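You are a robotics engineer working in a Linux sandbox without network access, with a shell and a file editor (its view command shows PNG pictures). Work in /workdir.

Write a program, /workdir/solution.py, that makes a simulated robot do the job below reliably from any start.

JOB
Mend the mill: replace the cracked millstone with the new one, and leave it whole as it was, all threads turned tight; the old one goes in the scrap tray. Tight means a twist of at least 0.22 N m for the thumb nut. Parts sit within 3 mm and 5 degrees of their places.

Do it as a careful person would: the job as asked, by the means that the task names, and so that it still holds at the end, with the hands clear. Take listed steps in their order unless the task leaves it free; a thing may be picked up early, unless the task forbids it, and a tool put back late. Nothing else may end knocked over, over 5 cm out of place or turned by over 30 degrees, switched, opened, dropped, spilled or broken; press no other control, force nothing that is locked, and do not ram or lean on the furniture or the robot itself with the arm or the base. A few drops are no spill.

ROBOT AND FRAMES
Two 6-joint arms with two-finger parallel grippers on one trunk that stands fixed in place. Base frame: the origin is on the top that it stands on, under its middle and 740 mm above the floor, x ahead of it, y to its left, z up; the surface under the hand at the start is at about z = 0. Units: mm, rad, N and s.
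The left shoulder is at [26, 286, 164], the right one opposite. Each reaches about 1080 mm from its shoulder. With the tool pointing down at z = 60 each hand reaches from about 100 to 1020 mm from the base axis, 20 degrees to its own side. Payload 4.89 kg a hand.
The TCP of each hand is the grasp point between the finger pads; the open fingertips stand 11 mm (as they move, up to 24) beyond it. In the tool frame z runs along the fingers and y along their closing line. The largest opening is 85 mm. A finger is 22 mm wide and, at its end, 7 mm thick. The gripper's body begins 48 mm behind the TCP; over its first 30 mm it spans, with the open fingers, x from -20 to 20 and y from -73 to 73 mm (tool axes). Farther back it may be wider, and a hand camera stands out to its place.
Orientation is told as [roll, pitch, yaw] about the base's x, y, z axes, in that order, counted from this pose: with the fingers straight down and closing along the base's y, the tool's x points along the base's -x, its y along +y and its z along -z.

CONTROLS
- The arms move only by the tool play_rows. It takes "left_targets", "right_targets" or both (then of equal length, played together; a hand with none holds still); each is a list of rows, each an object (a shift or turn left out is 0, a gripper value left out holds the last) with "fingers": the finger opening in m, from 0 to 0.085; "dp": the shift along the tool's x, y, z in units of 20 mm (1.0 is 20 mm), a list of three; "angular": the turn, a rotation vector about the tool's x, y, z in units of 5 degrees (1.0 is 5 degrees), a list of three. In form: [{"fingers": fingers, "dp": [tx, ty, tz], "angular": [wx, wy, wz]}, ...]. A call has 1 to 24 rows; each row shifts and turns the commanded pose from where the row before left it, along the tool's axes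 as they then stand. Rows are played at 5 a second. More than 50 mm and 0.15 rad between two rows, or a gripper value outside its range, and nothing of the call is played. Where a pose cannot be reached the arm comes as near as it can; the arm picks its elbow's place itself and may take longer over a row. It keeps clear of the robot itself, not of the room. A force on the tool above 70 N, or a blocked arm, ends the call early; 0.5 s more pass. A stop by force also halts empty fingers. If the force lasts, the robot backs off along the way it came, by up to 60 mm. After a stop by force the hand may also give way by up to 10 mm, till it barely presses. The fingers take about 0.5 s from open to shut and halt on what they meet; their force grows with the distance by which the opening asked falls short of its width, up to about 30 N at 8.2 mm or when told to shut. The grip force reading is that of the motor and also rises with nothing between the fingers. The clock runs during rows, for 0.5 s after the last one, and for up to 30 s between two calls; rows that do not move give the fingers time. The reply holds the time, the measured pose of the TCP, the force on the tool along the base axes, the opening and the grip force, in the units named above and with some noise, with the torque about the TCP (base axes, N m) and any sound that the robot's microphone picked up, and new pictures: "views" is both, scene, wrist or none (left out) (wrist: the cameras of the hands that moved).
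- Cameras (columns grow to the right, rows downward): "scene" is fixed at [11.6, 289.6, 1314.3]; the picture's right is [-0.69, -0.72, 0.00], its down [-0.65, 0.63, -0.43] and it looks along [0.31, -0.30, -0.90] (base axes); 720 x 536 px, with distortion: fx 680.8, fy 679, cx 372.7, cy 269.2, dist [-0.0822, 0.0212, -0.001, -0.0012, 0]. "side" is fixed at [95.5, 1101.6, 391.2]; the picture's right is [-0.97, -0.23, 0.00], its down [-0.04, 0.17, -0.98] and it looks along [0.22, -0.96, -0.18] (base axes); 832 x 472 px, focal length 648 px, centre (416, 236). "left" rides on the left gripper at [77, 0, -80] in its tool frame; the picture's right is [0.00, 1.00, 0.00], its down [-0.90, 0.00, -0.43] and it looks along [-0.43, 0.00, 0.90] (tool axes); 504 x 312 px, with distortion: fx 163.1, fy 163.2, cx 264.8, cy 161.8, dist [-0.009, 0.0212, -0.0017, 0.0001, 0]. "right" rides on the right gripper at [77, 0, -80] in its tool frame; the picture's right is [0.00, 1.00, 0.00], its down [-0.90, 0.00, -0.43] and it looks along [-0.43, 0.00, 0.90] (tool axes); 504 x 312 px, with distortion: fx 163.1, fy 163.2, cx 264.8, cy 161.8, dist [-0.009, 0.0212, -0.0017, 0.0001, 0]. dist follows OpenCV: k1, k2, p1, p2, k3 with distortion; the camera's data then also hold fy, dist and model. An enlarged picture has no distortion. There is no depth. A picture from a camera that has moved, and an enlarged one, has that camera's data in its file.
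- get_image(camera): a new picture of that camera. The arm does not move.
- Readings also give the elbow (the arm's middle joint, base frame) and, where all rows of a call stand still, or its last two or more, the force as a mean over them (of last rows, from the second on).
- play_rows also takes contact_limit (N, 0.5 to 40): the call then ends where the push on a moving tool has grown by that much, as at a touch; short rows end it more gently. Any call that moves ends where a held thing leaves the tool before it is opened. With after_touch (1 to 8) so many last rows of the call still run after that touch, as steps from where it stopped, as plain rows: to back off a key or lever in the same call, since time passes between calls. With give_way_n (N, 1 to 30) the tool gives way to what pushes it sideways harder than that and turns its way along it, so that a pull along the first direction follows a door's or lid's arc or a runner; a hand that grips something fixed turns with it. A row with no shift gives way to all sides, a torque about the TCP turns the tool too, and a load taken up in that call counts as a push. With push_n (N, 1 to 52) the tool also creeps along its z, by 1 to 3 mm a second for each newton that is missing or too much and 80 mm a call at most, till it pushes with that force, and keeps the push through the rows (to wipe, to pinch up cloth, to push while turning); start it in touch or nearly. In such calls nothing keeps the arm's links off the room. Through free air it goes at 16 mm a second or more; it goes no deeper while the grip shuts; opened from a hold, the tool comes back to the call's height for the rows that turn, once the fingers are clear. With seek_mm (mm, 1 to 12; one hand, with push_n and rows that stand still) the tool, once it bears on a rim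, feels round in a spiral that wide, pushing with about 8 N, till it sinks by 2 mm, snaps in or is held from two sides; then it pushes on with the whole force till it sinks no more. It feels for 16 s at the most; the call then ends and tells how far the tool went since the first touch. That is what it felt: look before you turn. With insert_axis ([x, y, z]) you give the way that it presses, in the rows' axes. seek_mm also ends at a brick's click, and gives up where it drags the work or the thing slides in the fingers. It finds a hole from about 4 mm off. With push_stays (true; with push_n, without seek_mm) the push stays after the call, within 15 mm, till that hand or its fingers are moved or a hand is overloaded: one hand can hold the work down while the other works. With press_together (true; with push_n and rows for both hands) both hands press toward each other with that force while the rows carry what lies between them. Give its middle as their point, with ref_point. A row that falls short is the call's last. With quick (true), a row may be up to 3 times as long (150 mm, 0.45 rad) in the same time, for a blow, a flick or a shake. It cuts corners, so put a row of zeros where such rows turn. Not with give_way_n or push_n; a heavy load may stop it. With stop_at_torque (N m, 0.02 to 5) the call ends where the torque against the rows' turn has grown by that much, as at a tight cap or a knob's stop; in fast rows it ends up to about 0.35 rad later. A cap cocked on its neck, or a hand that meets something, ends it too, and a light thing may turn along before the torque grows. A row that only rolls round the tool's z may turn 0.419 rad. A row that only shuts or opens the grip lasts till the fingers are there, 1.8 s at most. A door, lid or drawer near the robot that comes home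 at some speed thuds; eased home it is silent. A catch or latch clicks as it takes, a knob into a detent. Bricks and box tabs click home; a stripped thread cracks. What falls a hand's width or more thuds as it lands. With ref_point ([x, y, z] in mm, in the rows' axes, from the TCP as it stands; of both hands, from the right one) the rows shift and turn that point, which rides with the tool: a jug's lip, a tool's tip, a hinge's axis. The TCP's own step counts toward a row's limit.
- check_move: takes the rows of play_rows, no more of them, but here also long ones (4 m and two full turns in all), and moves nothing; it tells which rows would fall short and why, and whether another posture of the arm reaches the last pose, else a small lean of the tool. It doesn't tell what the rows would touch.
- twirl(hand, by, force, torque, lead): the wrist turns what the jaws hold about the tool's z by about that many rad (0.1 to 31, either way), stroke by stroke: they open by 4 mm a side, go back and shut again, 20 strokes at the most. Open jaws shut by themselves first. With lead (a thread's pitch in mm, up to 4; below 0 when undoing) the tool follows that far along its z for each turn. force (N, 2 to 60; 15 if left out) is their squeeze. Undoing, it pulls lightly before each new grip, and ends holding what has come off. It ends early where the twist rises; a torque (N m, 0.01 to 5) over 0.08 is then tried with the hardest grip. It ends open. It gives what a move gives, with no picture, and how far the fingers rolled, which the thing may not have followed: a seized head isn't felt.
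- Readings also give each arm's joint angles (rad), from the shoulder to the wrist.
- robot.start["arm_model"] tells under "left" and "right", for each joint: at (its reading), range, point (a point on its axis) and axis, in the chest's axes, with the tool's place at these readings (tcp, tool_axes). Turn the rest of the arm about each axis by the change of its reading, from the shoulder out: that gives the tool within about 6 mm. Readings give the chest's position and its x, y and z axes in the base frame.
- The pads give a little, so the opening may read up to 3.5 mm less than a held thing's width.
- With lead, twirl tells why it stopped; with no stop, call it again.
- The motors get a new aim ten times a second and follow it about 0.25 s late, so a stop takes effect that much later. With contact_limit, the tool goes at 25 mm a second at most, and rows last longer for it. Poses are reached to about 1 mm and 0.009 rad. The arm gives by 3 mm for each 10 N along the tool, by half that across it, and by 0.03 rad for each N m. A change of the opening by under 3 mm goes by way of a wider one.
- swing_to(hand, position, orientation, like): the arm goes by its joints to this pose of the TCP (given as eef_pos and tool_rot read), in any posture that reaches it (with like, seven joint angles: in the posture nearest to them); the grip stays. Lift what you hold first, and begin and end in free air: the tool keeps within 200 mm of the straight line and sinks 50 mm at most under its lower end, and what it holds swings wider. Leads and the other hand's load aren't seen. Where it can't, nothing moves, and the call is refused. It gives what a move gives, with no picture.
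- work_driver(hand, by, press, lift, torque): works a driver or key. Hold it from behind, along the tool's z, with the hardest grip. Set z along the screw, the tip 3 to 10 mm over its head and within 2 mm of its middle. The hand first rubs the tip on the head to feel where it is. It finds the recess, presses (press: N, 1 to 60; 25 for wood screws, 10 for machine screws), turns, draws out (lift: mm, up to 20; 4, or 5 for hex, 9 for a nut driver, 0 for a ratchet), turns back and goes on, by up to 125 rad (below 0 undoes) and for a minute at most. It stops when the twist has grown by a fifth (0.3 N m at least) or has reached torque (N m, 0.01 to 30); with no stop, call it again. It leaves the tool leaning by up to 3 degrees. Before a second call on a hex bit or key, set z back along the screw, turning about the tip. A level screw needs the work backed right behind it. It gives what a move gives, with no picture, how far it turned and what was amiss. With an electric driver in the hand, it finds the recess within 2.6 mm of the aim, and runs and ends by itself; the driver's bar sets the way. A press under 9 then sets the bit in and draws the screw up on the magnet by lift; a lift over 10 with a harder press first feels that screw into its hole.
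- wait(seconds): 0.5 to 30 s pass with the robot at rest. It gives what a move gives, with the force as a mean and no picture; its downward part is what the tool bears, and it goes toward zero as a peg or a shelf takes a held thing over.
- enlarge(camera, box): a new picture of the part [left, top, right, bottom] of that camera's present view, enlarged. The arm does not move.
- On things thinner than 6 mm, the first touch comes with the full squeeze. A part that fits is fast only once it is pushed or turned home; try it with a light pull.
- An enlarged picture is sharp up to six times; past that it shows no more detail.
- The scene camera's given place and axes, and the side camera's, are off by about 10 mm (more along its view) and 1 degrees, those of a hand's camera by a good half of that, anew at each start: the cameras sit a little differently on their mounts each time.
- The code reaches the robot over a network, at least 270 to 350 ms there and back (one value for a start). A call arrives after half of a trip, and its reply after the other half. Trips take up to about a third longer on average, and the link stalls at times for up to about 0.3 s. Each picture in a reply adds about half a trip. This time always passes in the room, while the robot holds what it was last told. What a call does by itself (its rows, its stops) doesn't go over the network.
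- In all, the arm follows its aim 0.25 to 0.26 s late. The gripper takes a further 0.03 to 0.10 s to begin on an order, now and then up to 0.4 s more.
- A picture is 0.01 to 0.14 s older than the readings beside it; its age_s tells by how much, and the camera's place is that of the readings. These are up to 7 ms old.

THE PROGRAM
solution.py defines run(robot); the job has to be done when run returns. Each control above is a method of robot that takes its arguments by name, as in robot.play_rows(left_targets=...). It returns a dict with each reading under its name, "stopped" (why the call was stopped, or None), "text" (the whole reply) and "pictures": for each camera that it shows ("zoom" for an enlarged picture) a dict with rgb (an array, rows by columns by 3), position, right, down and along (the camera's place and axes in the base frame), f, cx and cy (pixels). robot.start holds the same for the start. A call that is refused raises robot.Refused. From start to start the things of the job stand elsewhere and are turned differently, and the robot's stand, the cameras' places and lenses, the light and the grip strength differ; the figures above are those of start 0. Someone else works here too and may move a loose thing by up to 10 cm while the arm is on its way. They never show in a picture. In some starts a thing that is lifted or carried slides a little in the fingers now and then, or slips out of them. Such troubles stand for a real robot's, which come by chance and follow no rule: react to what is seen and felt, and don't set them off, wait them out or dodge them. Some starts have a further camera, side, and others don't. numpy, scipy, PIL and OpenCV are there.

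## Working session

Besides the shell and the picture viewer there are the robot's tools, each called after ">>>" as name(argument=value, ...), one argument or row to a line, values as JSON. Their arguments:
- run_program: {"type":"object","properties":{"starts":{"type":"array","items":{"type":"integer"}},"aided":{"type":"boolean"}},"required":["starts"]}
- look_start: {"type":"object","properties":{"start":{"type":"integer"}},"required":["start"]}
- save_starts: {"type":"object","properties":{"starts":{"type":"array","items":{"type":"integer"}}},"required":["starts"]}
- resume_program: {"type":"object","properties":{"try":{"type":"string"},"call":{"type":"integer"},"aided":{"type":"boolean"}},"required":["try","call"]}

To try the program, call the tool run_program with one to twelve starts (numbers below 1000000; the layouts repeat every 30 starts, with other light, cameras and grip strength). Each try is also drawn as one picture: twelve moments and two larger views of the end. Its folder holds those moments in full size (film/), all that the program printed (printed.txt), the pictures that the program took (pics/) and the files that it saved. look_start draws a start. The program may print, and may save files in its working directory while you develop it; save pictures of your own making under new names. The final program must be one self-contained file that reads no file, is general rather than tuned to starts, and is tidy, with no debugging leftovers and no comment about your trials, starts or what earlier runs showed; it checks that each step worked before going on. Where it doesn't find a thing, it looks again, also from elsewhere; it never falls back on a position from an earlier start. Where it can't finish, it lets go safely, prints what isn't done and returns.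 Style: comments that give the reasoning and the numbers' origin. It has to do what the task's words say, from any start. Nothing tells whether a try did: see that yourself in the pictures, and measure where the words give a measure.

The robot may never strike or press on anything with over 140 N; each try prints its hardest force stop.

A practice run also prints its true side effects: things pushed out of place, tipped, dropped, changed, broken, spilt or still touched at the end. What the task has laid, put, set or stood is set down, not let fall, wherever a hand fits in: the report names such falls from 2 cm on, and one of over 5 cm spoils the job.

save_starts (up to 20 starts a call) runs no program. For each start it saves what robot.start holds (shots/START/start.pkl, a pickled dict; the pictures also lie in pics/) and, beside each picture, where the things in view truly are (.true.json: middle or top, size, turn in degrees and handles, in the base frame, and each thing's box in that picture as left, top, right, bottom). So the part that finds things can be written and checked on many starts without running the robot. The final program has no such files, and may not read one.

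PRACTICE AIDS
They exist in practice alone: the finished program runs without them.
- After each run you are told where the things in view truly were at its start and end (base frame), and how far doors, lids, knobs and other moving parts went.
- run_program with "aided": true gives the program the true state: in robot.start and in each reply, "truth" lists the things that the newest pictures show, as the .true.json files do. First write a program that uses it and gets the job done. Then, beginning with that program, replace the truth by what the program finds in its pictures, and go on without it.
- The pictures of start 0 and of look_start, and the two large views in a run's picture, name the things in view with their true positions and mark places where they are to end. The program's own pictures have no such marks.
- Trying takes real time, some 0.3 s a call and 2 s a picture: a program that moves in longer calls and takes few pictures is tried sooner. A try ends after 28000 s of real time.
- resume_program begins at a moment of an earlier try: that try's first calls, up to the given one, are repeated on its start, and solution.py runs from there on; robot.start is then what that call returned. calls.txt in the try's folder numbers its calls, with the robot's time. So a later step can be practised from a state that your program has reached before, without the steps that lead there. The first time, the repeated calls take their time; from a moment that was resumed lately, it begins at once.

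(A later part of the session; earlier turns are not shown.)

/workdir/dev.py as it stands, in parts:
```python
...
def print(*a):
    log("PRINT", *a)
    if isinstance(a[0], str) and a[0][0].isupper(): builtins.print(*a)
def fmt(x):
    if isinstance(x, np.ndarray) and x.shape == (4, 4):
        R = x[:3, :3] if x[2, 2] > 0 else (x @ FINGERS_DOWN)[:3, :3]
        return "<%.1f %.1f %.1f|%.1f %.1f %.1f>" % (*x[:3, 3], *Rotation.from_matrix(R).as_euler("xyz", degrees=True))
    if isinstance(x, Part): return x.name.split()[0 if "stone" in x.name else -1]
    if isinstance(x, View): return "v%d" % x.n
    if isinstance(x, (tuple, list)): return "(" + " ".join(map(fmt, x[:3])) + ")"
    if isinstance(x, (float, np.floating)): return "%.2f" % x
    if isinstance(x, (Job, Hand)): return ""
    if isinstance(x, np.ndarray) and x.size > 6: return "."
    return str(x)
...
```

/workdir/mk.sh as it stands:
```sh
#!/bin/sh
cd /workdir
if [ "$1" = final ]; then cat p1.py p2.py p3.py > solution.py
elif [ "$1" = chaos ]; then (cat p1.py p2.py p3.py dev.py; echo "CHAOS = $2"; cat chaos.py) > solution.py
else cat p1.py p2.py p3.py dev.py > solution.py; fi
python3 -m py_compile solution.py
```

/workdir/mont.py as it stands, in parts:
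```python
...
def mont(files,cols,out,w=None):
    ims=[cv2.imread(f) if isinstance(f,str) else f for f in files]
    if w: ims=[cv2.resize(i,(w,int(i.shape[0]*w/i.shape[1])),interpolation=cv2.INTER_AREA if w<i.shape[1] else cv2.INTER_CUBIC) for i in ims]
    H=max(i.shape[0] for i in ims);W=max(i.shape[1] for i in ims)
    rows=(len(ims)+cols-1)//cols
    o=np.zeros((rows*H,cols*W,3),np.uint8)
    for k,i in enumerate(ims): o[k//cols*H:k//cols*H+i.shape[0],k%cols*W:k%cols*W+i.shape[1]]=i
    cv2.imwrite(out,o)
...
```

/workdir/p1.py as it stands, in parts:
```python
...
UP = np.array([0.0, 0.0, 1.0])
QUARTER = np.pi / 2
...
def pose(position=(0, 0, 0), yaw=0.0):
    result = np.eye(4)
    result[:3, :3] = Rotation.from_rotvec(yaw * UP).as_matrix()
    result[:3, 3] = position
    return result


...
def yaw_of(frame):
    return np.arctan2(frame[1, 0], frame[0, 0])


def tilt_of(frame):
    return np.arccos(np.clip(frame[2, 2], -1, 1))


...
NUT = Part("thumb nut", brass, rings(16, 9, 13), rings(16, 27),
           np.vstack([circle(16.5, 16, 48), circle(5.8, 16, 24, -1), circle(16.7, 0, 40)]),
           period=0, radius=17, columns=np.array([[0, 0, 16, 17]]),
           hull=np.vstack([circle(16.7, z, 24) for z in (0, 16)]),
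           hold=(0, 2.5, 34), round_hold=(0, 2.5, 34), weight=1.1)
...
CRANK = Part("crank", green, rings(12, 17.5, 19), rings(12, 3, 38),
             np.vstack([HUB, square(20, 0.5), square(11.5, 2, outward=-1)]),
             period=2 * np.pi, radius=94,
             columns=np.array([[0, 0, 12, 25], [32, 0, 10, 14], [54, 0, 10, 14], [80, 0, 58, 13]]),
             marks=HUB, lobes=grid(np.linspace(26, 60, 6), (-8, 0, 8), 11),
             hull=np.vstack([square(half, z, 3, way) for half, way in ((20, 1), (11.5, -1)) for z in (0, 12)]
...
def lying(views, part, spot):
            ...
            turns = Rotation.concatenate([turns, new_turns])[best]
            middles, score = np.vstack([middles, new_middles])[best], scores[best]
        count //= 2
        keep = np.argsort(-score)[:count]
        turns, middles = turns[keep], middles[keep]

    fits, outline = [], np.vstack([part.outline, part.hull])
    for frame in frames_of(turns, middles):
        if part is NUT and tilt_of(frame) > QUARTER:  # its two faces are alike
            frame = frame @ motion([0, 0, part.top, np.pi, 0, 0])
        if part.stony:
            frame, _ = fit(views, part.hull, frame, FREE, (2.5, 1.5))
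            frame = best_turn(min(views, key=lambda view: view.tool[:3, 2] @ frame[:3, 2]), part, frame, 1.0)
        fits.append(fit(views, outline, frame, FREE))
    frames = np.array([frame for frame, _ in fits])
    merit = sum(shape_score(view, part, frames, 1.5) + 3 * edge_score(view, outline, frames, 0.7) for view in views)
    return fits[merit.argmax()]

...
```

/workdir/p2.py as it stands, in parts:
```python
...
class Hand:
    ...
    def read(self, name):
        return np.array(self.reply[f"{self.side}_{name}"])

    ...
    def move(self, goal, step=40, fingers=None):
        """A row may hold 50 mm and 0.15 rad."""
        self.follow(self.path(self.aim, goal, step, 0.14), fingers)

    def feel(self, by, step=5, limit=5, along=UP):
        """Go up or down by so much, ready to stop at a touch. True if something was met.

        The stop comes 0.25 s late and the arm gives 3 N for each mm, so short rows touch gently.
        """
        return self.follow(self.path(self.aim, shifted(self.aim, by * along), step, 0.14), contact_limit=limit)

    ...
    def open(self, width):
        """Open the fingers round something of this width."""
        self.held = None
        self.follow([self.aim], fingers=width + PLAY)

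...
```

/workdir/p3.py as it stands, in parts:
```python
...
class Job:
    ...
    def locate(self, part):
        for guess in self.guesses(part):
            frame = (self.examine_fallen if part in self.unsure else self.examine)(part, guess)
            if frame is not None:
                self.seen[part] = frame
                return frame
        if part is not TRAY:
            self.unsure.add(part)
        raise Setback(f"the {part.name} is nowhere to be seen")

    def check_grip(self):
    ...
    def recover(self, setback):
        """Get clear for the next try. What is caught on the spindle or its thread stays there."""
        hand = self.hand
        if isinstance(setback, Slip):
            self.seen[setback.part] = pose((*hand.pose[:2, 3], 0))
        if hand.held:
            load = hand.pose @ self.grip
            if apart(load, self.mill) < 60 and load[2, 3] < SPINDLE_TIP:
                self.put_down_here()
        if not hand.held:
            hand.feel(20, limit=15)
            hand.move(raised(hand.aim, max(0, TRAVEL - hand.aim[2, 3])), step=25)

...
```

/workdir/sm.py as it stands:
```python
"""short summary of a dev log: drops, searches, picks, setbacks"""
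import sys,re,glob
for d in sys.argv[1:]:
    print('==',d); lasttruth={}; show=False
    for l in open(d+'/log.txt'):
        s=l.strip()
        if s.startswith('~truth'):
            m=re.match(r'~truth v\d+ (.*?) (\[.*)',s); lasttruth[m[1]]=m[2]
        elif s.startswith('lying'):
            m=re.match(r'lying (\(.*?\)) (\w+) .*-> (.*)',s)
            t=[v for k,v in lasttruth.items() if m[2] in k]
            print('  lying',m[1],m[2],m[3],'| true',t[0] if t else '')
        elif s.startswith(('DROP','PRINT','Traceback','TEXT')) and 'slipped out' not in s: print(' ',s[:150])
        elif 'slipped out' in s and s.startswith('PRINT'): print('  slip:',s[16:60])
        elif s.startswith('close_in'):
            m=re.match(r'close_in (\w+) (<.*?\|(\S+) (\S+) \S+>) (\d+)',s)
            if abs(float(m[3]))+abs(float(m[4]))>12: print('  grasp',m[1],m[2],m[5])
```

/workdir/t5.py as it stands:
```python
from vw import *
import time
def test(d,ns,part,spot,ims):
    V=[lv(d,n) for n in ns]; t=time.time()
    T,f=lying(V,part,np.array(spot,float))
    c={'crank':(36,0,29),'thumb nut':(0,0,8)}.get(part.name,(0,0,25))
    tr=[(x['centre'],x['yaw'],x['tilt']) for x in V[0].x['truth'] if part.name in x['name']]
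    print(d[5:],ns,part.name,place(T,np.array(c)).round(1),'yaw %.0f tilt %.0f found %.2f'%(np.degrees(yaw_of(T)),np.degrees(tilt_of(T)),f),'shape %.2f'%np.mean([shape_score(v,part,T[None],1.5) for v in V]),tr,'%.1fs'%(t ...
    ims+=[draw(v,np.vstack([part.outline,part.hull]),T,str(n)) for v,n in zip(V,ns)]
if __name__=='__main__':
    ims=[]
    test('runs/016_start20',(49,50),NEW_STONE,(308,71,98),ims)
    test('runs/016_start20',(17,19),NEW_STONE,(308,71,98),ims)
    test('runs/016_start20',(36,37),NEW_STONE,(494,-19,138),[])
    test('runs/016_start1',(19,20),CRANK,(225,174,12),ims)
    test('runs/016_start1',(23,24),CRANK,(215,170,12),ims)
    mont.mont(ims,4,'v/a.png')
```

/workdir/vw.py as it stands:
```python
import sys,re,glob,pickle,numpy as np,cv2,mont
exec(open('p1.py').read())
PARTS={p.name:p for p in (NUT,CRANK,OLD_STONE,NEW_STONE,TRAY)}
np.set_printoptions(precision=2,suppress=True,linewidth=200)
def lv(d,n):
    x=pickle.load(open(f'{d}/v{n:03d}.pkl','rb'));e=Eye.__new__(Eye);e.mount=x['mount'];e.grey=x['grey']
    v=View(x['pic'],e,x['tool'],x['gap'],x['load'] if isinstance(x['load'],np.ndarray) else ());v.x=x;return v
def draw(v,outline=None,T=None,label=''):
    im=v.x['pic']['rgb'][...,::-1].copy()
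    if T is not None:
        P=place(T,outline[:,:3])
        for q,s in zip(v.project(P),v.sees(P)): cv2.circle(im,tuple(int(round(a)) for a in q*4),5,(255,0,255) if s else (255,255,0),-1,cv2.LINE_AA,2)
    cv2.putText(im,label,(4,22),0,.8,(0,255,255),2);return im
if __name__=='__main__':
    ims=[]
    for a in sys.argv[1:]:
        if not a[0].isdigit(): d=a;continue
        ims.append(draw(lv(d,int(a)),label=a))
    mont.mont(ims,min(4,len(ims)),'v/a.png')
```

>>> run_program(
  starts=[20,17],
  aided=true,
)

```text
start 20: the program ran to its end; ended at 479 s after 292 calls; force stops 0; side effects: none; picture: runs/017_start20/film.png
truly, at the start (base frame, mm): new millstone middle [254.0, 197.0, 25.0], turned 13.0 degrees; mill crank middle [321.0, 4.0, 113.0], turned -90.0 degrees; thumb nut middle [320.0, 40.0, 104.0], turned -90.0 degrees; cracked millstone middle [320.0, 40.0, 71.0], turned -90.0 degrees; scrap tray top [314.0, -169.0, 4.0], turned -78.0 degrees; leaflet middle [572.0, -30.0, 133.0], turned -85.0 degrees; press spindle middle [380.0, 365.0, 56.0], turned -90.0 degrees; spindle holder middle [380.0, 365.0, 18.0], turned -90.0 degrees; scrap tray middle [314.0, -169.0, 13.0], turned -78.0 degrees; pressing block middle [380.0, 470.0, 18.0], turned -90.0 degrees; wing nut middle [286.0, 385.0, 12.0], turned -50.0 degrees
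truly, at the end (base frame, mm): new millstone middle [321.0, 39.0, 71.0], turned 0.0 degrees; mill crank middle [320.0, 3.0, 113.0], turned -91.0 degrees; thumb nut middle [320.0, 40.0, 104.0], turned 132.0 degrees; cracked millstone middle [315.0, -170.0, 29.0], turned -78.0 degrees; scrap tray top [314.0, -169.0, 4.0], turned -78.0 degrees; leaflet middle [572.0, -30.0, 133.0], turned -85.0 degrees; scrap tray middle [314.0, -169.0, 13.0], turned -78.0 degrees; press spindle middle [380.0, 365.0, 56.0], turned -90.0 degrees; spindle holder middle [380.0, 365.0, 18.0], turned -90.0 degrees
The thumb nut is tight at 0.42 N m.
The mill is mended.

start 17: the program ran to its end; ended at 296 s after 169 calls; force stops 0; side effects: none; picture: runs/017_start17/film.png
truly, at the start (base frame, mm): new millstone middle [112.0, -130.0, 25.0], turned 58.0 degrees; mill crank middle [371.0, -246.0, 113.0], turned -90.0 degrees; thumb nut middle [371.0, -210.0, 104.0], turned -90.0 degrees; cracked millstone middle [371.0, -210.0, 71.0], turned -90.0 degrees; scrap tray top [327.0, -413.0, 4.0], turned -100.0 degrees; press spindle middle [430.0, 115.0, 56.0], turned -90.0 degrees; leaflet middle [625.0, -176.0, 133.0], turned -96.0 degrees; spindle holder middle [430.0, 115.0, 18.0], turned -90.0 degrees; wing nut middle [335.0, 135.0, 12.0], turned -50.0 degrees; scrap tray middle [327.0, -413.0, 13.0], turned -100.0 degrees; pressing block middle [430.0, 220.0, 18.0], turned -90.0 degrees; wing nut middle [335.0, 220.0, 12.0], turned -90.0 degrees
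truly, at the end (base frame, mm): new millstone middle [371.0, -210.0, 71.0], turned 89.0 degrees; mill crank middle [365.0, -56.0, 29.0], turned -179.0 degrees; thumb nut middle [214.0, -210.0, 8.0], turned 179.0 degrees; cracked millstone middle [326.0, -413.0, 29.0], turned -100.0 degrees; scrap tray top [327.0, -413.0, 4.0], turned -100.0 degrees; leaflet middle [625.0, -176.0, 133.0], turned -96.0 degrees; scrap tray middle [327.0, -413.0, 13.0], turned -100.0 degrees; press spindle middle [430.0, 115.0, 56.0], turned -90.0 degrees; spindle holder middle [430.0, 115.0, 18.0], turned -90.0 degrees
Could not fit the new millstone: the new millstone slipped out of the fingers.
Stopped: the new millstone lies where the fingers cannot take it. Not done: fit the new millstone, fit the crank, screw the thumb nut tight, check the mill.
```

```bash
cd /workdir && python3 sm.py runs/017_start17; awk '/^ fit_new_stone/{c++} c>=1' runs/017_start17/log.txt | head -60 | cut -c1-170; grep -A12 "^ *tighten" runs/017_start20/log.txt | cut -c1-100
```

```text
== runs/017_start17
  slip: fit the new millstone: the new millstone sli
  lying (v19 v20 v21) new (<370.6 -209.8 71.7|-0.2 0.3 164.0> 0.74) | true [371.0, -210.0, 71.0] 89.0 0 [46.0, 96.0]
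  PRINT Stopped: the new millstone lies where the fingers cannot take it. Not done: fit the new millstone, fit the crank, screw the thumb nut tight, che
 fit_new_stone   [t247 <326.3 -412.3 105.2|0.2 -0.1 -9.7> F[0. 1. 1.] g85.3]
   locate new  [t247 <326.3 -412.3 105.2|0.2 -0.1 -9.7> F[0. 1. 1.] g85.3]
     pinpoint v16 new <112.4 -132.4 -0.0|-0.0 -0.0 150.1> 24  -> (<112.3 -130.5 -0.0|-0.0 0.0 -30.5> 1.02 0.90) 
   pick new <112.3 -130.5 -0.0|-0.0 0.0 -30.5>  [t252 <113.2 -133.1 104.7|-0.2 -0.1 -29.8> F[0. 1. 0.] g85.3]
     close_in new <112.3 -130.5 63.5|-0.0 0.0 -30.5> 22  [t254 <111.9 -130.9 104.2|-0.1 -0.1 -30.3> F[-0. -1. -0.] g85.3]
       feel -19.50  -> False t257 <112.0 -130.8 85.6|-0.1 -0.1 -30.3> F[ 0. -0. -0.] g36.7
       feel 22 along=[-0. -0. -1.] -> False t260 <111.1 -130.4 64.3|-0.1 -0.1 -30.3> F[-1.  0. -0.] g36.7
     grip new 22  -> None t263 <111.2 -130.5 64.8|-0.1 0.0 -30.3> F[0. 0. 0.] g22.2
   slide_on <370.6 -209.8 46.0|0.0 0.0 -90.3>  [t263 <111.2 -130.5 64.8|-0.1 0.0 -30.3> F[0. 0. 0.] g22.2]
     !! slide_on Slip('the new millstone slipped out of the fingers') t268 <370.5 -209.9 187.9|0.2 0.0 -0.2> F[-0.  0.  0.] g0.0
   !! fit_new_stone Slip('the new millstone slipped out of the fingers') t268 <370.5 -209.9 187.9|0.2 0.0 -0.2> F[-0.  0.  0.] g0.0
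 PRINT Could not fit the new millstone: the new millstone slipped out of the fingers.
 recover the new millstone slipped out of the fingers  [t268 <370.5 -209.9 187.9|0.2 0.0 -0.2> F[-0.  0.  0.] g0.0]
   feel 20 limit=15 -> True t269 <370.4 -209.9 187.6|0.2 0.1 -0.2> F[ 1.  0. -0.] g0.0
 fit_new_stone   [t270 <370.5 -210.9 194.3|0.2 0.0 -0.2> F[-0. -0.  0.] g0.0]
   locate new  [t270 <370.5 -210.9 194.3|0.2 0.0 -0.2> F[-0. -0.  0.] g0.0]
     ~truth v17 new millstone [371.0, -210.0, 71.0] 89.0 0 [46.0, 96.0]
     lying (v19 v20 v21) new [ 370.5 -209.9   66. ]  -> (<370.6 -209.8 71.7|-0.2 0.3 164.0> 0.74) 
   pick new <370.6 -209.8 71.7|-0.2 0.3 164.0>  [t290 <370.5 -210.5 195.0|0.1 -0.2 89.9> F[-1.  1. -1.] g85.2]
     !! pick Stuck('the new millstone lies where the fingers cannot take it') t290 <370.5 -210.5 195.0|0.1 -0.2 89.9> F[-1.  1. -1.] g85.2
   !! fit_new_stone Stuck('the new millstone lies where the fingers cannot take it') t290 <370.5 -210.5 195.0|0.1 -0.2 89.9> F[-1.  1. -1.] g85.2
 PRINT Stopped: the new millstone lies where the fingers cannot take it. Not done: fit the new millstone, fit the crank, screw the thumb nut tight, check the mill.
 END t296 <369.6 -210.0 299.6|0.1 -0.2 89.8> F[-0.  0.  1.] g85.2 <370.6 -209.8 0.0|0.0 0.0 -90.3>
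   tighten   [t468 <320.2 40.2 123.6|0.0 0.0 -163.8> F[-3. -2.  0.] g33.2]
     roll -0.07 False q -2.56 Tz 0.08
     roll -0.07 False q -2.49 Tz 0.1
     roll -0.07 False q -2.43 Tz 0.27
     roll -0.07 False q -2.35 Tz 0.3
     roll -0.07 False q -2.29 Tz 0.42
   ~truth v32 thumb nut [320.0, 40.0, 104.0] 132.0 0 [96.0, 112.0]
   nut_height 96  -> 96.21 
   PRINT The thumb nut is tight at 0.42 N m.
 inspect   [t474 <320.7 40.3 123.5|0.1 0.0 176.3> F[-1.  0.  1.] g49.4]
   crank_turn (v33) [320.54  39.9 ]  -> -1.58 
 PRINT The mill is mended.
 END t478 <319.9 40.0 299.3|0.0 0.0 176.3> F[-1.  0. -1.] g49.4 <320.5 39.9 0.0|0.0 0.0 -89.8>
```

```bash
cd /workdir && python3 - <<'E'
def rep(f,a,b):
    s=open(f).read()
    assert s.count(a)==1,(s.count(a),a)
    open(f,'w').write(s.replace(a,b))
rep('p1.py','''        if part is NUT and tilt_of(frame) > QUARTER:  # its two faces are alike
''','''        # The nut's two faces are alike, and a stone shows which way its hub points only from the side.
        if part is not CRANK and tilt_of(frame) > (2.0 if part.stony else QUARTER):
''')
rep('p3.py','''            hand.feel(20, limit=15)
''','''            hand.move(hand.aim @ pose(-25 * UP), step=10)
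''')
rep('p3.py','''        self.unsure.add(part)
        hand.feel(-22, along=hand.aim[:3, 2])
''','''        self.unsure.add(part)
        hand.move(hand.aim @ pose(-25 * UP), step=10)
''')
rep('dev.py','''        R = x[:3, :3] if x[2, 2] > 0 else''','''        if x[2, 2] > -0.2: return "<%.1f %.1f %.1f|y%.0f t%.0f>" % (*x[:3, 3], np.degrees(yaw_of(x)), np.degrees(tilt_of(x)))
        R = x[:3, :3] if x[2, 2] > 0 else''')
rep('sm.py',"if abs(float(m[3]))+abs(float(m[4]))>12:","if m and abs(float(m[3]))+abs(float(m[4]))>12:")
E
./mk.sh chaos 'dict(n=4, p=0.6, d=(12,125), seed=0, parts=lambda: (NUT, CRANK, OLD_STONE, NEW_STONE))'
```

```text
(no output)
```

>>> run_program(
  starts=[4,5,6,8],
  aided=true,
)

```text
start 4: the program ran to its end; ended at 211 s after 126 calls; force stops 0; side effects: none; picture: runs/018_start4/film.png
truly, at the start (base frame, mm): new millstone middle [215.0, 246.0, 25.0], turned -175.0 degrees; mill crank middle [321.0, 4.0, 113.0], turned -90.0 degrees; thumb nut middle [320.0, 40.0, 104.0], turned -90.0 degrees; cracked millstone middle [320.0, 40.0, 71.0], turned -90.0 degrees; scrap tray top [324.0, -225.0, 4.0], turned -66.0 degrees; press spindle middle [380.0, 365.0, 56.0], turned -90.0 degrees; leaflet middle [575.0, -37.0, 133.0], turned -88.0 degrees; spindle holder middle [380.0, 365.0, 18.0], turned -90.0 degrees; pressing block middle [380.0, 470.0, 18.0], turned -90.0 degrees; leaflet middle [594.0, 660.0, 133.0], turned -90.0 degrees; scrap tray middle [324.0, -225.0, 13.0], turned -66.0 degrees; wing nut middle [286.0, 385.0, 12.0], turned -50.0 degrees; wing nut middle [286.0, 470.0, 12.0], turned -90.0 degrees
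truly, at the end (base frame, mm): new millstone middle [215.0, 246.0, 25.0], turned -175.0 degrees; mill crank middle [129.0, 48.0, 18.0], turned -162.0 degrees; thumb nut middle [331.0, 194.0, 8.0], turned 148.0 degrees; cracked millstone middle [320.0, 40.0, 71.0], turned -90.0 degrees; scrap tray top [324.0, -225.0, 4.0], turned -66.0 degrees; press spindle middle [380.0, 365.0, 56.0], turned -90.0 degrees; wing nut middle [286.0, 385.0, 12.0], turned -50.0 degrees
Could not take off the crank: the crank slipped out of the fingers.
Stopped: the crank lies where the fingers cannot take it. Not done: take off the crank, put the cracked millstone in the scrap tray, fit the new millstone, fit the crank, screw the thumb nut tight, check the mill.

start 5: the program ran to its end; ended at 572 s after 323 calls; force stops 0; side effects: none; picture: runs/018_start5/film.png
truly, at the start (base frame, mm): new millstone middle [238.0, 88.0, 25.0], turned -31.0 degrees; mill crank middle [321.0, -96.0, 113.0], turned -90.0 degrees; thumb nut middle [321.0, -60.0, 104.0], turned -90.0 degrees; cracked millstone middle [321.0, -60.0, 71.0], turned -90.0 degrees; scrap tray top [259.0, -290.0, 4.0], turned -82.0 degrees; leaflet middle [546.0, -122.0, 133.0], turned -89.0 degrees; press spindle middle [380.0, 265.0, 56.0], turned -90.0 degrees; spindle holder middle [380.0, 265.0, 18.0], turned -90.0 degrees
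truly, at the end (base frame, mm): new millstone middle [238.0, 88.0, 25.0], turned -31.0 degrees; mill crank middle [112.0, -125.0, 18.0], turned -136.0 degrees; thumb nut middle [165.0, -60.0, 8.0], turned -124.0 degrees; cracked millstone middle [320.0, -59.0, 71.0], turned -90.0 degrees; scrap tray top [259.0, -290.0, 4.0], turned -82.0 degrees; scrap tray middle [259.0, -290.0, 13.0], turned -82.0 degrees
Could not take off the thumb nut: the thumb nut slipped out of the fingers.
Could not take off the crank: the crank slipped out of the fingers.
Could not take off the crank: the fingers met something over the crank.
Could not take off the crank: the fingers met something over the crank.
Could not take off the crank: the fingers met something over the crank.
Could not take off the crank: the fingers met something over the crank.
Could not take off the crank: the fingers met something over the crank.
Could not take off the crank: the fingers met something over the crank.
Could not take off the crank: the fingers met something over the crank.
Stopped: eight tries failed. Not done: take off the crank, put the cracked millstone in the scrap tray, fit the new millstone, fit the crank, screw the thumb nut tight, check the mill.

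start 6: the program ran to its end; ended at 987 s after 564 calls; force stops 0; side effects: none; picture: runs/018_start6/film.png
truly, at the start (base frame, mm): new millstone middle [61.0, 163.0, 25.0], turned -132.0 degrees; mill crank middle [271.0, 4.0, 113.0], turned -90.0 degrees; thumb nut middle [270.0, 40.0, 104.0], turned -90.0 degrees; cracked millstone middle [270.0, 40.0, 71.0], turned -90.0 degrees; scrap tray top [369.0, -196.0, 4.0], turned -68.0 degrees; leaflet middle [546.0, 139.0, 133.0], turned -90.0 degrees; press spindle middle [330.0, 365.0, 56.0], turned -90.0 degrees; scrap tray middle [369.0, -196.0, 13.0], turned -68.0 degrees; spindle holder middle [330.0, 365.0, 18.0], turned -90.0 degrees; pressing block middle [330.0, 470.0, 18.0], turned -90.0 degrees; wing nut middle [236.0, 385.0, 12.0], turned -50.0 degrees
truly, at the end (base frame, mm): new millstone middle [271.0, 40.0, 71.0], turned -90.0 degrees; mill crank middle [270.0, 4.0, 113.0], turned -92.0 degrees; thumb nut middle [270.0, 40.0, 104.0], turned 118.0 degrees; cracked millstone middle [370.0, -196.0, 29.0], turned -67.0 degrees; scrap tray top [369.0, -196.0, 4.0], turned -68.0 degrees; leaflet middle [546.0, 139.0, 133.0], turned -90.0 degrees; scrap tray middle [369.0, -196.0, 13.0], turned -68.0 degrees; press spindle middle [330.0, 365.0, 56.0], turned -90.0 degrees; spindle holder middle [330.0, 365.0, 18.0], turned -90.0 degrees
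Could not take off the crank: the crank slipped out of the fingers.
Could not take off the crank: the fingers met something over the crank.
Could not take off the crank: the fingers met something over the crank.
Could not take off the crank: the fingers met something over the crank.
Could not take off the crank: the fingers met something over the crank.
Could not fit the new millstone: the new millstone slipped out of the fingers.
Could not fit the new millstone: the new millstone slipped out of the fingers.
Could not fit the new millstone: the fingers shut to 0 mm, which is not the new millstone.
Could not fit the new millstone: the new millstone slipped out of the fingers.
The thumb nut is tight at 0.44 N m.
The mill is mended.

start 8: the program ran to its end; ended at 729 s after 397 calls; force stops 0; side effects: none; picture: runs/018_start8/film.png
truly, at the start (base frame, mm): new millstone middle [375.0, 190.0, 25.0], turned 95.0 degrees; mill crank middle [321.0, -46.0, 113.0], turned -90.0 degrees; thumb nut middle [320.0, -10.0, 104.0], turned -90.0 degrees; cracked millstone middle [320.0, -10.0, 71.0], turned -90.0 degrees; scrap tray top [280.0, -245.0, 4.0], turned -101.0 degrees; leaflet middle [572.0, 10.0, 133.0], turned -98.0 degrees; press spindle middle [380.0, 315.0, 56.0], turned -90.0 degrees; spindle holder middle [380.0, 315.0, 18.0], turned -90.0 degrees; scrap tray middle [280.0, -245.0, 13.0], turned -101.0 degrees
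truly, at the end (base frame, mm): new millstone middle [375.0, 190.0, 25.0], turned 95.0 degrees; mill crank middle [366.0, -240.0, 32.0], turned 4.0 degrees; thumb nut middle [166.0, -11.0, 8.0], turned 110.0 degrees; cracked millstone middle [321.0, -10.0, 71.0], turned -90.0 degrees; scrap tray top [269.0, -265.0, 4.0], turned -104.0 degrees; leaflet middle [572.0, 10.0, 133.0], turned -98.0 degrees; press spindle middle [380.0, 315.0, 56.0], turned -90.0 degrees; spindle holder middle [380.0, 315.0, 18.0], turned -90.0 degrees
Could not take off the thumb nut: the thumb nut does not come off.
Could not take off the thumb nut: the thumb nut does not come off.
Could not take off the crank: the crank slipped out of the fingers.
Could not take off the crank: the arm was stopped (stopped in row 16 (right hand): the arm was blocked (forearm on something outside); the commanded pose is now the measured one).
Could not take off the crank: the arm was stopped (stopped in row 2 (right hand): the arm was blocked (forearm on something outside); the commanded pose is now the measured one).
Could not take off the crank: the arm was stopped (stopped in row 2 (right hand): the arm was blocked; the commanded pose is now the measured one).
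Could not take off the crank: the arm was stopped (stopped in row 2 (right hand): the arm was blocked (forearm on something outside); the commanded pose is now the measured one).
Could not take off the crank: the arm was stopped (stopped in row 2 (right hand): the arm was blocked (forearm on something outside); the commanded pose is now the measured one).
Could not take off the crank: the arm was stopped (stopped in row 2 (right hand): the arm was blocked (forearm on something outside); the commanded pose is now the measured one).
Could not take off the crank: the arm was stopped (stopped in row 2 (right hand): the arm was blocked; the commanded pose is now the measured one).
Stopped: eight tries failed. Not done: take off the crank, put the cracked millstone in the scrap tray, fit the new millstone, fit the crank, screw the thumb nut tight, check the mill.
```

```bash
cd /workdir && python3 sm.py runs/018_start*
```

```text
== runs/018_start4
  DROP crank <203.5 39.8 125.3|y-90 t2> d=117
  slip: take off the crank: the crank slipped out of
  lying (v12 v13 v14) crank (<153.8 86.0 22.9|y-161 t90> 0.61) | true [129.0, 48.0, 18.0] -162.0 91 [-10.0, 45.0]
  PRINT Stopped: the crank lies where the fingers cannot take it. Not done: take off the crank, put the cracked millstone in the scrap tray, fit the new
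== runs/018_start5
  DROP nut <202.3 -60.0 80.4|y47 t0> d=118
  slip: take off the thumb nut: the thumb nut slippe
  lying (v11 v12 v13) nut (<202.8 -61.4 0.2|y-16 t4> 0.89) | true [202.0, -62.0, 8.0] -140.0 0 [0.0, 16.0]
  DROP crank <211.2 -100.8 128.0|y-90 t4> d=117
  slip: take off the crank: the crank slipped out of
  lying (v17 v18 v19) crank (<117.7 -79.6 21.8|y-134 t88> 0.59) | true [112.0, -125.0, 18.0] -136.0 91 [-10.0, 45.0]
  grasp crank <99.6 -166.8 26.9|27.0 -30.8 120.2> 24
  PRINT Could not take off the crank: the fingers met something over the crank.
  lying (v22 v23 v24) crank (<116.7 -79.3 22.8|y-135 t91> 0.59) | true [112.0, -125.0, 18.0] -136.0 91 [-10.0, 45.0]
  grasp crank <98.5 -166.2 22.4|27.9 -33.7 119.4> 24
  PRINT Could not take off the crank: the fingers met something over the crank.
  lying (v27 v28 v29) crank (<117.1 -79.4 21.2|y-134 t90> 0.64) | true [112.0, -125.0, 18.0] -136.0 91 [-10.0, 45.0]
  grasp crank <99.4 -166.7 24.4|27.4 -32.1 120.2> 24
  PRINT Could not take off the crank: the fingers met something over the crank.
  lying (v32 v33 v34) crank (<117.0 -79.5 22.8|y-135 t91> 0.67) | true [112.0, -125.0, 18.0] -136.0 91 [-10.0, 45.0]
  grasp crank <98.4 -166.5 23.9|27.9 -33.7 119.2> 24
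  PRINT Could not take off the crank: the fingers met something over the crank.
  lying (v37 v38 v39) crank (<117.0 -79.8 22.6|y-135 t91> 0.68) | true [112.0, -125.0, 18.0] -136.0 91 [-10.0, 45.0]
  grasp crank <98.7 -166.8 22.6|27.8 -33.5 119.4> 24
  PRINT Could not take off the crank: the fingers met something over the crank.
  lying (v42 v43 v44) crank (<117.2 -79.3 21.8|y-135 t91> 0.66) | true [112.0, -125.0, 18.0] -136.0 91 [-10.0, 45.0]
  grasp crank <99.2 -166.4 21.8|27.9 -33.6 119.6> 24
  PRINT Could not take off the crank: the fingers met something over the crank.
  lying (v47 v48 v49) crank (<117.1 -79.4 21.7|y-135 t91> 0.67) | true [112.0, -125.0, 18.0] -136.0 91 [-10.0, 45.0]
  grasp crank <99.2 -166.4 20.9|27.9 -33.6 119.6> 24
  PRINT Could not take off the crank: the fingers met something over the crank.
  PRINT Stopped: eight tries failed. Not done: take off the crank, put the cracked millstone in the scrap tray, fit the new millstone, fit the crank, sc
== runs/018_start6
  DROP crank <153.9 40.0 125.3|y-90 t2> d=117
  slip: take off the crank: the crank slipped out of
  lying (v12 v13 v14) crank (<71.4 93.1 22.8|y-102 t91> 0.52) | true [91.0, 51.0, 18.0] -105.0 91 [-10.0, 45.0]
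  grasp crank <104.2 2.5 13.8|35.8 48.3 15.9> 24
  PRINT Could not take off the crank: the fingers met something over the crank.
  lying (v17 v18 v19) crank (<72.4 93.3 21.1|y-103 t91> 0.62) | true [91.0, 51.0, 18.0] -105.0 91 [-10.0, 45.0]
  grasp crank <100.2 0.3 21.9|-27.7 -33.0 -177.6> 24
  PRINT Could not take off the crank: the fingers met something over the crank.
  lying (v22 v23 v24) crank (<71.9 93.4 22.5|y-104 t91> 0.61) | true [91.0, 51.0, 18.0] -105.0 91 [-10.0, 45.0]
  grasp crank <103.0 4.3 21.2|0.0 53.9 -13.5> 24
  PRINT Could not take off the crank: the fingers met something over the crank.
  lying (v27 v28 v29) crank (<72.1 93.5 21.7|y-103 t91> 0.64) | true [91.0, 51.0, 18.0] -105.0 91 [-10.0, 45.0]
  grasp crank <105.1 8.5 17.7|-35.7 48.2 -40.4> 24
  PRINT Could not take off the crank: the fingers met something over the crank.
  lying (v32 v33 v34) crank (<71.9 93.2 24.1|y-103 t91> 0.64) | true [91.0, 51.0, 18.0] -105.0 91 [-10.0, 45.0]
  grasp crank <101.1 5.2 23.5|0.0 -36.6 166.9> 24
  DROP new <173.4 97.1 68.1|y162 t0> d=113
  slip: fit the new millstone: the new millstone sli
  lying (v47 v48 v49) new (<152.0 104.5 11.5|y77 t13> 0.89) | true [147.0, 104.0, 36.0] -105.0 13 [-4.0, 75.0]
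  grasp new <138.1 102.1 73.4|5.0 -11.8 -13.8> 22
  DROP new <204.1 76.3 128.4|y83 t7> d=76
  slip: fit the new millstone: the new millstone sli
  lying (v52 v53 v54) new (<173.0 77.9 25.1|y76 t28> 0.83) | true [162.0, 82.0, 46.0] -106.0 28 [-3.0, 95.0]
  grasp new <145.2 88.4 81.2|-3.8 -27.7 -12.6> 22
  PRINT Could not fit the new millstone: the fingers shut to 0 mm, which is not the new millstone.
  lying (v57 v58 v59) new (<80.7 116.3 -0.4|y76 t0> 0.91) | true [81.0, 116.0, 25.0] -108.0 0 [0.0, 50.0]
  DROP new <253.3 46.8 122.0|y7 t0> d=19
  slip: fit the new millstone: the new millstone sli
  lying (v62 v63 v64) new (<241.6 54.6 72.2|y-85 t54> 0.78) | true [224.0, 64.0, 87.0] -150.0 54 [13.0, 161.0]
  lying (v67 v68 v69) new (<97.9 50.9 0.2|y-1 t0> 0.87) | true [98.0, 51.0, 25.0] -92.0 0 [0.0, 50.0]
  lying (v74 v75 v76) crank (<125.2 -61.1 -0.3|y-90 t3> 0.78) | true [125.0, -97.0, 29.0] -90.0 0 [0.0, 58.0]
  PRINT The thumb nut is tight at 0.44 N m.
  PRINT The mill is mended.
== runs/018_start8
  PRINT Could not take off the thumb nut: the thumb nut does not come off.
  lying (v11 v12 v13) nut (<320.5 -10.3 103.3|y-159 t2> 0.79) | true [321.0, -10.0, 112.0] -9.0 0 [104.0, 120.0]
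  PRINT Could not take off the thumb nut: the thumb nut does not come off.
  lying (v16 v17 v18) nut (<320.4 -10.3 103.5|y-126 t2> 0.78) | true [321.0, -10.0, 112.0] -9.0 0 [104.0, 120.0]
  DROP crank <303.4 -20.0 133.7|y-91 t7> d=20
  slip: take off the crank: the crank slipped out of
  lying (v22 v23 v24) crank (<336.1 -273.1 40.9|y119 t101> 0.42) | true [366.0, -240.0, 32.0] 4.0 93 [-12.0, 75.0]
  lying (v25 v26 v27) crank (<473.2 -125.3 132.2|17.5 -72.3 118.6> 0.42) | true [366.0, -240.0, 32.0] 4.0 93 [-12.0, 75.0]
  lying (v28 v29 v30) crank (<500.7 -137.5 44.3|-19.6 60.9 -28.6> 0.46) | true [366.0, -240.0, 32.0] 4.0 93 [-12.0, 75.0]
  lying (v31 v32 v33) crank (<489.4 136.5 59.2|y-29 t76> 0.52) | true [366.0, -240.0, 32.0] 4.0 93 [-12.0, 75.0]
  TEXT the right forearm leant on something, up to 28 N
  PRINT Could not take off the crank: the arm was stopped (stopped in row 16 (right hand): the arm was blocked (forearm on something outside); the comma
  TEXT the right forearm leant on something, up to 46 N
  PRINT Could not take off the crank: the arm was stopped (stopped in row 2 (right hand): the arm was blocked (forearm on something outside); the comman
  TEXT the right forearm leant on something, up to 17 N
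  PRINT Could not take off the crank: the arm was stopped (stopped in row 2 (right hand): the arm was blocked; the commanded pose is now the measured on
  TEXT the right forearm leant on something, up to 38 N
  PRINT Could not take off the crank: the arm was stopped (stopped in row 2 (right hand): the arm was blocked (forearm on something outside); the comman
  TEXT the right forearm leant on something, up to 38 N
  TEXT hardest press of base, trunk or arm so far: 37 N
  PRINT Could not take off the crank: the arm was stopped (stopped in row 2 (right hand): the arm was blocked (forearm on something outside); the comman
  TEXT the right forearm leant on something, up to 31 N
  TEXT hardest press of base, trunk or arm so far: 37 N
  PRINT Could not take off the crank: the arm was stopped (stopped in row 2 (right hand): the arm was blocked (forearm on something outside); the comman
  TEXT the right forearm leant on something, up to 38 N
  TEXT hardest press of base, trunk or arm so far: 37 N
  PRINT Could not take off the crank: the arm was stopped (stopped in row 2 (right hand): the arm was blocked; the commanded pose is now the measured on
  TEXT the right forearm leant on something, up to 30 N
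  TEXT hardest press of base, trunk or arm so far: 37 N
  PRINT Stopped: eight tries failed. Not done: take off the crank, put the cracked millstone in the scrap tray, fit the new millstone, fit the crank, sc
  TEXT the right forearm leant on something, up to 14 N
  TEXT hardest press of base, trunk or arm so far: 37 N
```

```bash
cd /workdir && cat > t6.py <<'E'
from t5 import *
ims=[]
test('runs/018_start4',(12,13,14),CRANK,(140,60,20),ims)
test('runs/018_start8',(22,23,24),CRANK,(360,-250,30),ims)
ims+=[draw(lv('runs/018_start8',n),label=str(n)) for n in (20,21)]
mont.mont(ims,4,'v/a.png')
E
python3 t6.py; grep -n "lying (v22\|lying (v12" runs/018_start8/log.txt runs/018_start4/log.txt | cut -c1-150; awk '/^ take_off_nut/{c++} c==1' runs/018_start8/log.txt | tail -22 | cut -c1-150
```

```text
018_start4 (12, 13, 14) crank [129.4  47.2  17.6] yaw -161 tilt 90 found 0.62 shape 0.88 [([129.0, 48.0, 18.0], -162.0, 91)] 3.7s
018_start8 (22, 23, 24) crank [ 365.  -238.8   30.7] yaw 5 tilt 92 found 0.71 shape 0.77 [([366.0, -240.0, 32.0], 4.0, 93)] 4.0s
runs/018_start8/log.txt:135:     lying (v22 v23 v24) crank [ 321.1 -222.7   92. ]  -> (<336.1 -273.1 40.9|y119 t101> 0.42) 
runs/018_start4/log.txt:56:     lying (v12 v13 v14) crank [143.4  88.4  36. ]  -> (<153.8 86.0 22.9|y-161 t90> 0.61) 
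   grip nut 34  -> None t116 <320.6 -10.3 127.4|-0.2 -0.1 -118.8> F[-0.  1.  0.] g33.4
   grip nut 34  -> None t127 <320.2 -10.7 129.4|-0.1 0.2 -119.0> F[-4.  3.  2.] g33.9
   feel 16 step=1.50 limit=4 -> True t132 <320.6 -10.3 135.4|-0.1 0.0 -158.2> F[-2. -2.  0.] g33.9
   grip nut 34  -> None t141 <320.5 -10.2 128.7|-0.0 -0.2 -119.1> F[-1.  0.  0.] g32.9
   feel 16 step=1.50 limit=4 -> True t146 <320.8 -10.0 129.7|-0.1 -0.1 -158.5> F[-0. -0. -0.] g34.0
   grip nut 34  -> None t155 <320.6 -10.1 129.8|-0.2 -0.1 -119.4> F[0. 0. 0.] g33.6
   feel 16 step=1.50 limit=4 -> True t160 <320.4 -10.2 129.8|-0.2 0.1 -158.8> F[1. 1. 0.] g33.9
   grip nut 34  -> None t168 <320.7 -9.8 130.5|-0.1 0.0 -119.1> F[-2.  3.  1.] g33.2
   feel 16 step=1.50 limit=4 -> True t173 <321.0 -9.8 130.4|-0.1 0.1 -158.8> F[-0.  1.  0.] g33.8
   grip nut 34  -> None t181 <320.5 -10.2 129.8|-0.1 -0.1 -118.8> F[ 1. -0.  0.] g33.1
   feel 16 step=1.50 limit=4 -> True t186 <320.5 -10.1 130.2|0.0 -0.1 -158.3> F[ 1.  1. -0.] g33.9
   grip nut 34  -> None t195 <320.5 -10.2 130.7|-0.1 0.0 -118.6> F[-2.  4.  0.] g33.2
   feel 16 step=1.50 limit=4 -> True t200 <320.2 -10.2 129.9|0.0 0.0 -158.3> F[-0. -1.  0.] g34.2
   grip nut 34  -> None t208 <320.3 -10.3 130.3|-0.1 0.0 -118.8> F[ 0. -0.  0.] g33.2
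   feel 16 step=1.50 limit=4 -> True t214 <320.7 -10.0 129.8|-0.2 -0.1 -158.1> F[ 0. -0.  0.] g34.0
   grip nut 34  -> None t222 <320.6 -10.2 129.1|-0.2 -0.1 -118.8> F[-1.  3.  0.] g33.3
   feel 16 step=1.50 limit=4 -> True t228 <320.8 -10.1 129.5|0.0 -0.2 -158.3> F[-1. -0.  0.] g34.2
   !! take_off_nut Setback('the thumb nut does not come off') t229 <320.8 -10.1 129.5|0.0 -0.2 -158.3> F[-0.  1. -1.] g34.2
 PRINT Could not take off the thumb nut: the thumb nut does not come off.
 recover the thumb nut does not come off  [t229 <320.8 -10.1 129.5|0.0 -0.2 -158.3> F[-0.  1. -1.] g34.2]
   put_down_here   [t229 <320.8 -10.1 129.5|0.0 -0.2 -158.3> F[-0.  1. -1.] g34.2]
     feel -112.00 step=3 limit=7.10 -> True t230 <320.8 -10.1 129.5|0.0 -0.1 -158.4> F[0. 1. 0.] g34.2
```

View /workdir/v/a.png

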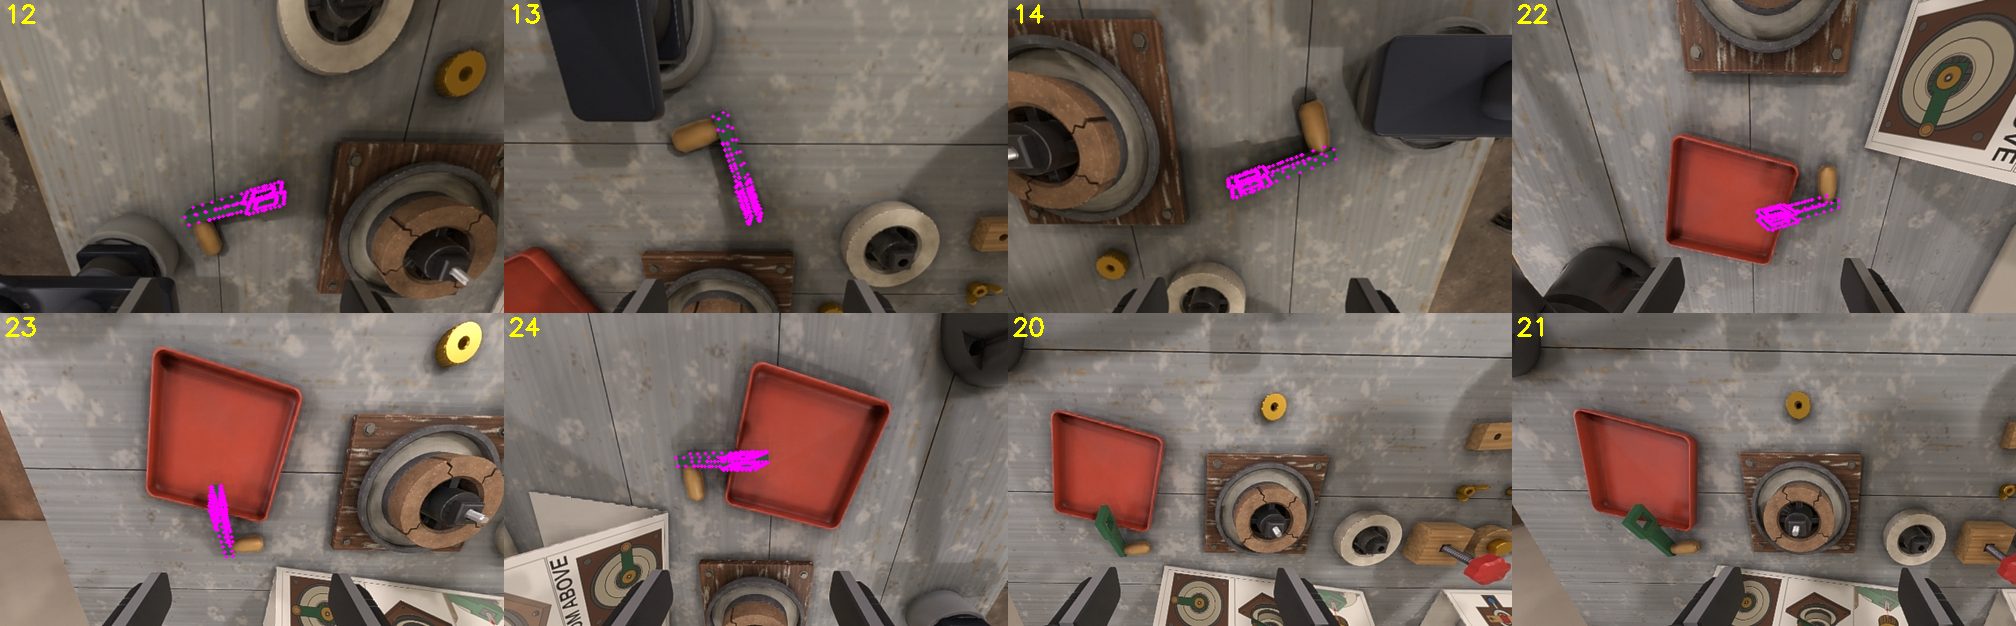

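```bash
cd /workdir && awk '$2>139 && $2<148' runs/018_start8/calls.txt; awk '$2>264 && $2<271' runs/017_start17/calls.txt; cat > solution.py <<'E'
def run(robot):
    print(robot.start["text"][:600])
    for lim in (4,4,8):
        r=robot.play_rows(right_targets=[{"dp":[0,0,-0.075]}]*4,contact_limit=lim)
        print(r["stopped"],r["right_eef_pos"],r["right_ft_force"],r["right_finger_gap"],r["right_grip_force"],r["clock"])
E
```

```text
78 139.8 s play_rows
79 141.1 s play_rows
80 145.2 s play_rows
81 146.5 s play_rows
82 147.6 s play_rows
151 267.9 s play_rows
152 268.8 s play_rows
153 269.9 s play_rows
154 270.2 s check_move
```

>>> resume_program(
  try="018_start8",
  call=80,
)

```text
start 8: the program ran to its end; ended at 150 s after 3 calls; force stops 0; side effects: fm nut is still touched; picture: runs/019_start8/film.png
truly, at the start (base frame, mm): new millstone middle [375.0, 190.0, 25.0], turned 95.0 degrees; mill crank middle [321.0, -46.0, 113.0], turned -90.0 degrees; thumb nut middle [320.0, -10.0, 104.0], turned -90.0 degrees; cracked millstone middle [320.0, -10.0, 71.0], turned -90.0 degrees; scrap tray top [280.0, -245.0, 4.0], turned -101.0 degrees; leaflet middle [572.0, 10.0, 133.0], turned -98.0 degrees; press spindle middle [380.0, 315.0, 56.0], turned -90.0 degrees; spindle holder middle [380.0, 315.0, 18.0], turned -90.0 degrees; scrap tray middle [280.0, -245.0, 13.0], turned -101.0 degrees
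truly, at the end (base frame, mm): new millstone middle [375.0, 190.0, 25.0], turned 95.0 degrees; mill crank middle [320.0, -49.0, 111.0], turned -90.0 degrees; thumb nut middle [321.0, -10.0, 112.0], turned -9.0 degrees; cracked millstone middle [320.0, -10.0, 71.0], turned -90.0 degrees; scrap tray top [280.0, -245.0, 4.0], turned -101.0 degrees; leaflet middle [572.0, 10.0, 133.0], turned -98.0 degrees; scrap tray middle [280.0, -245.0, 13.0], turned -101.0 degrees; press spindle middle [380.0, 315.0, 56.0], turned -90.0 degrees; spindle holder middle [380.0, 315.0, 18.0], turned -90.0 degrees; wing nut middle [286.0, 335.0, 12.0], turned -50.0 degrees; cross beam middle [196.0, 400.0, 14.0], turned -87.0 degrees; wing nut middle [286.0, 420.0, 12.0], turned -90.0 degrees; pressing block middle [380.0, 420.0, 18.0], turned -90.0 degrees
clock: 145.2
left_eef_pos: [-153.6, 711.7, 431.5]
left_tool_rot: [0.0, -0.002, 2.498]
left_ft_force: [-0.2, -0.4, 0.1]
left_torque: [0.01, -0.02, 0.0]
left_finger_gap: 85.2
left_grip_force: 0.0
left_joint angles: [-2.583, -0.339, 0.0, 1.628, 1.292, 1.571, -0.086]
left_elbow: [183.7, 353.6, 563.2]
right_eef_pos: [320.6, -10.0, 129.9]
right_tool_rot: [-0.002, -0.002, -2.766]
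right_ft_force: [-1.1, 1.1, -1.5]
right_torque: [0.01, 0.03, -0.28]
right_finger_gap: 34.0
right_grip_force: 37.0
right_joint angles: [0.724, 0.093, 0.0, 2.059, 2.152, 1.569, -2.793]
right_elbow: [82.2, -389.0, 588.8]
right 
stopped in row 2 (right hand): the force on the tool changed by as much as was asked; the commanded pose now lies on the row's line, as far along as the tool got [320.7, -10.0, 129.9] [-0.9, -0.4, 0.7] 34.0 37.8 146.5
stopped in row 3 (right hand): the force on the tool changed by as much as was asked; the commanded pose now lies on the row's line, as far along as the tool got [320.7, -10.0, 129.9] [-0.5, -0.3, -0.5] 34.0 37.9 147.9
stopped in row 3 (right hand): the force on the tool changed by as much as was asked; the commanded pose now lies on the row's line, as far along as the tool got [320.7, -9.9, 129.9] [0.5, 0.7, 0.2] 34.0 37.8 149.4
```

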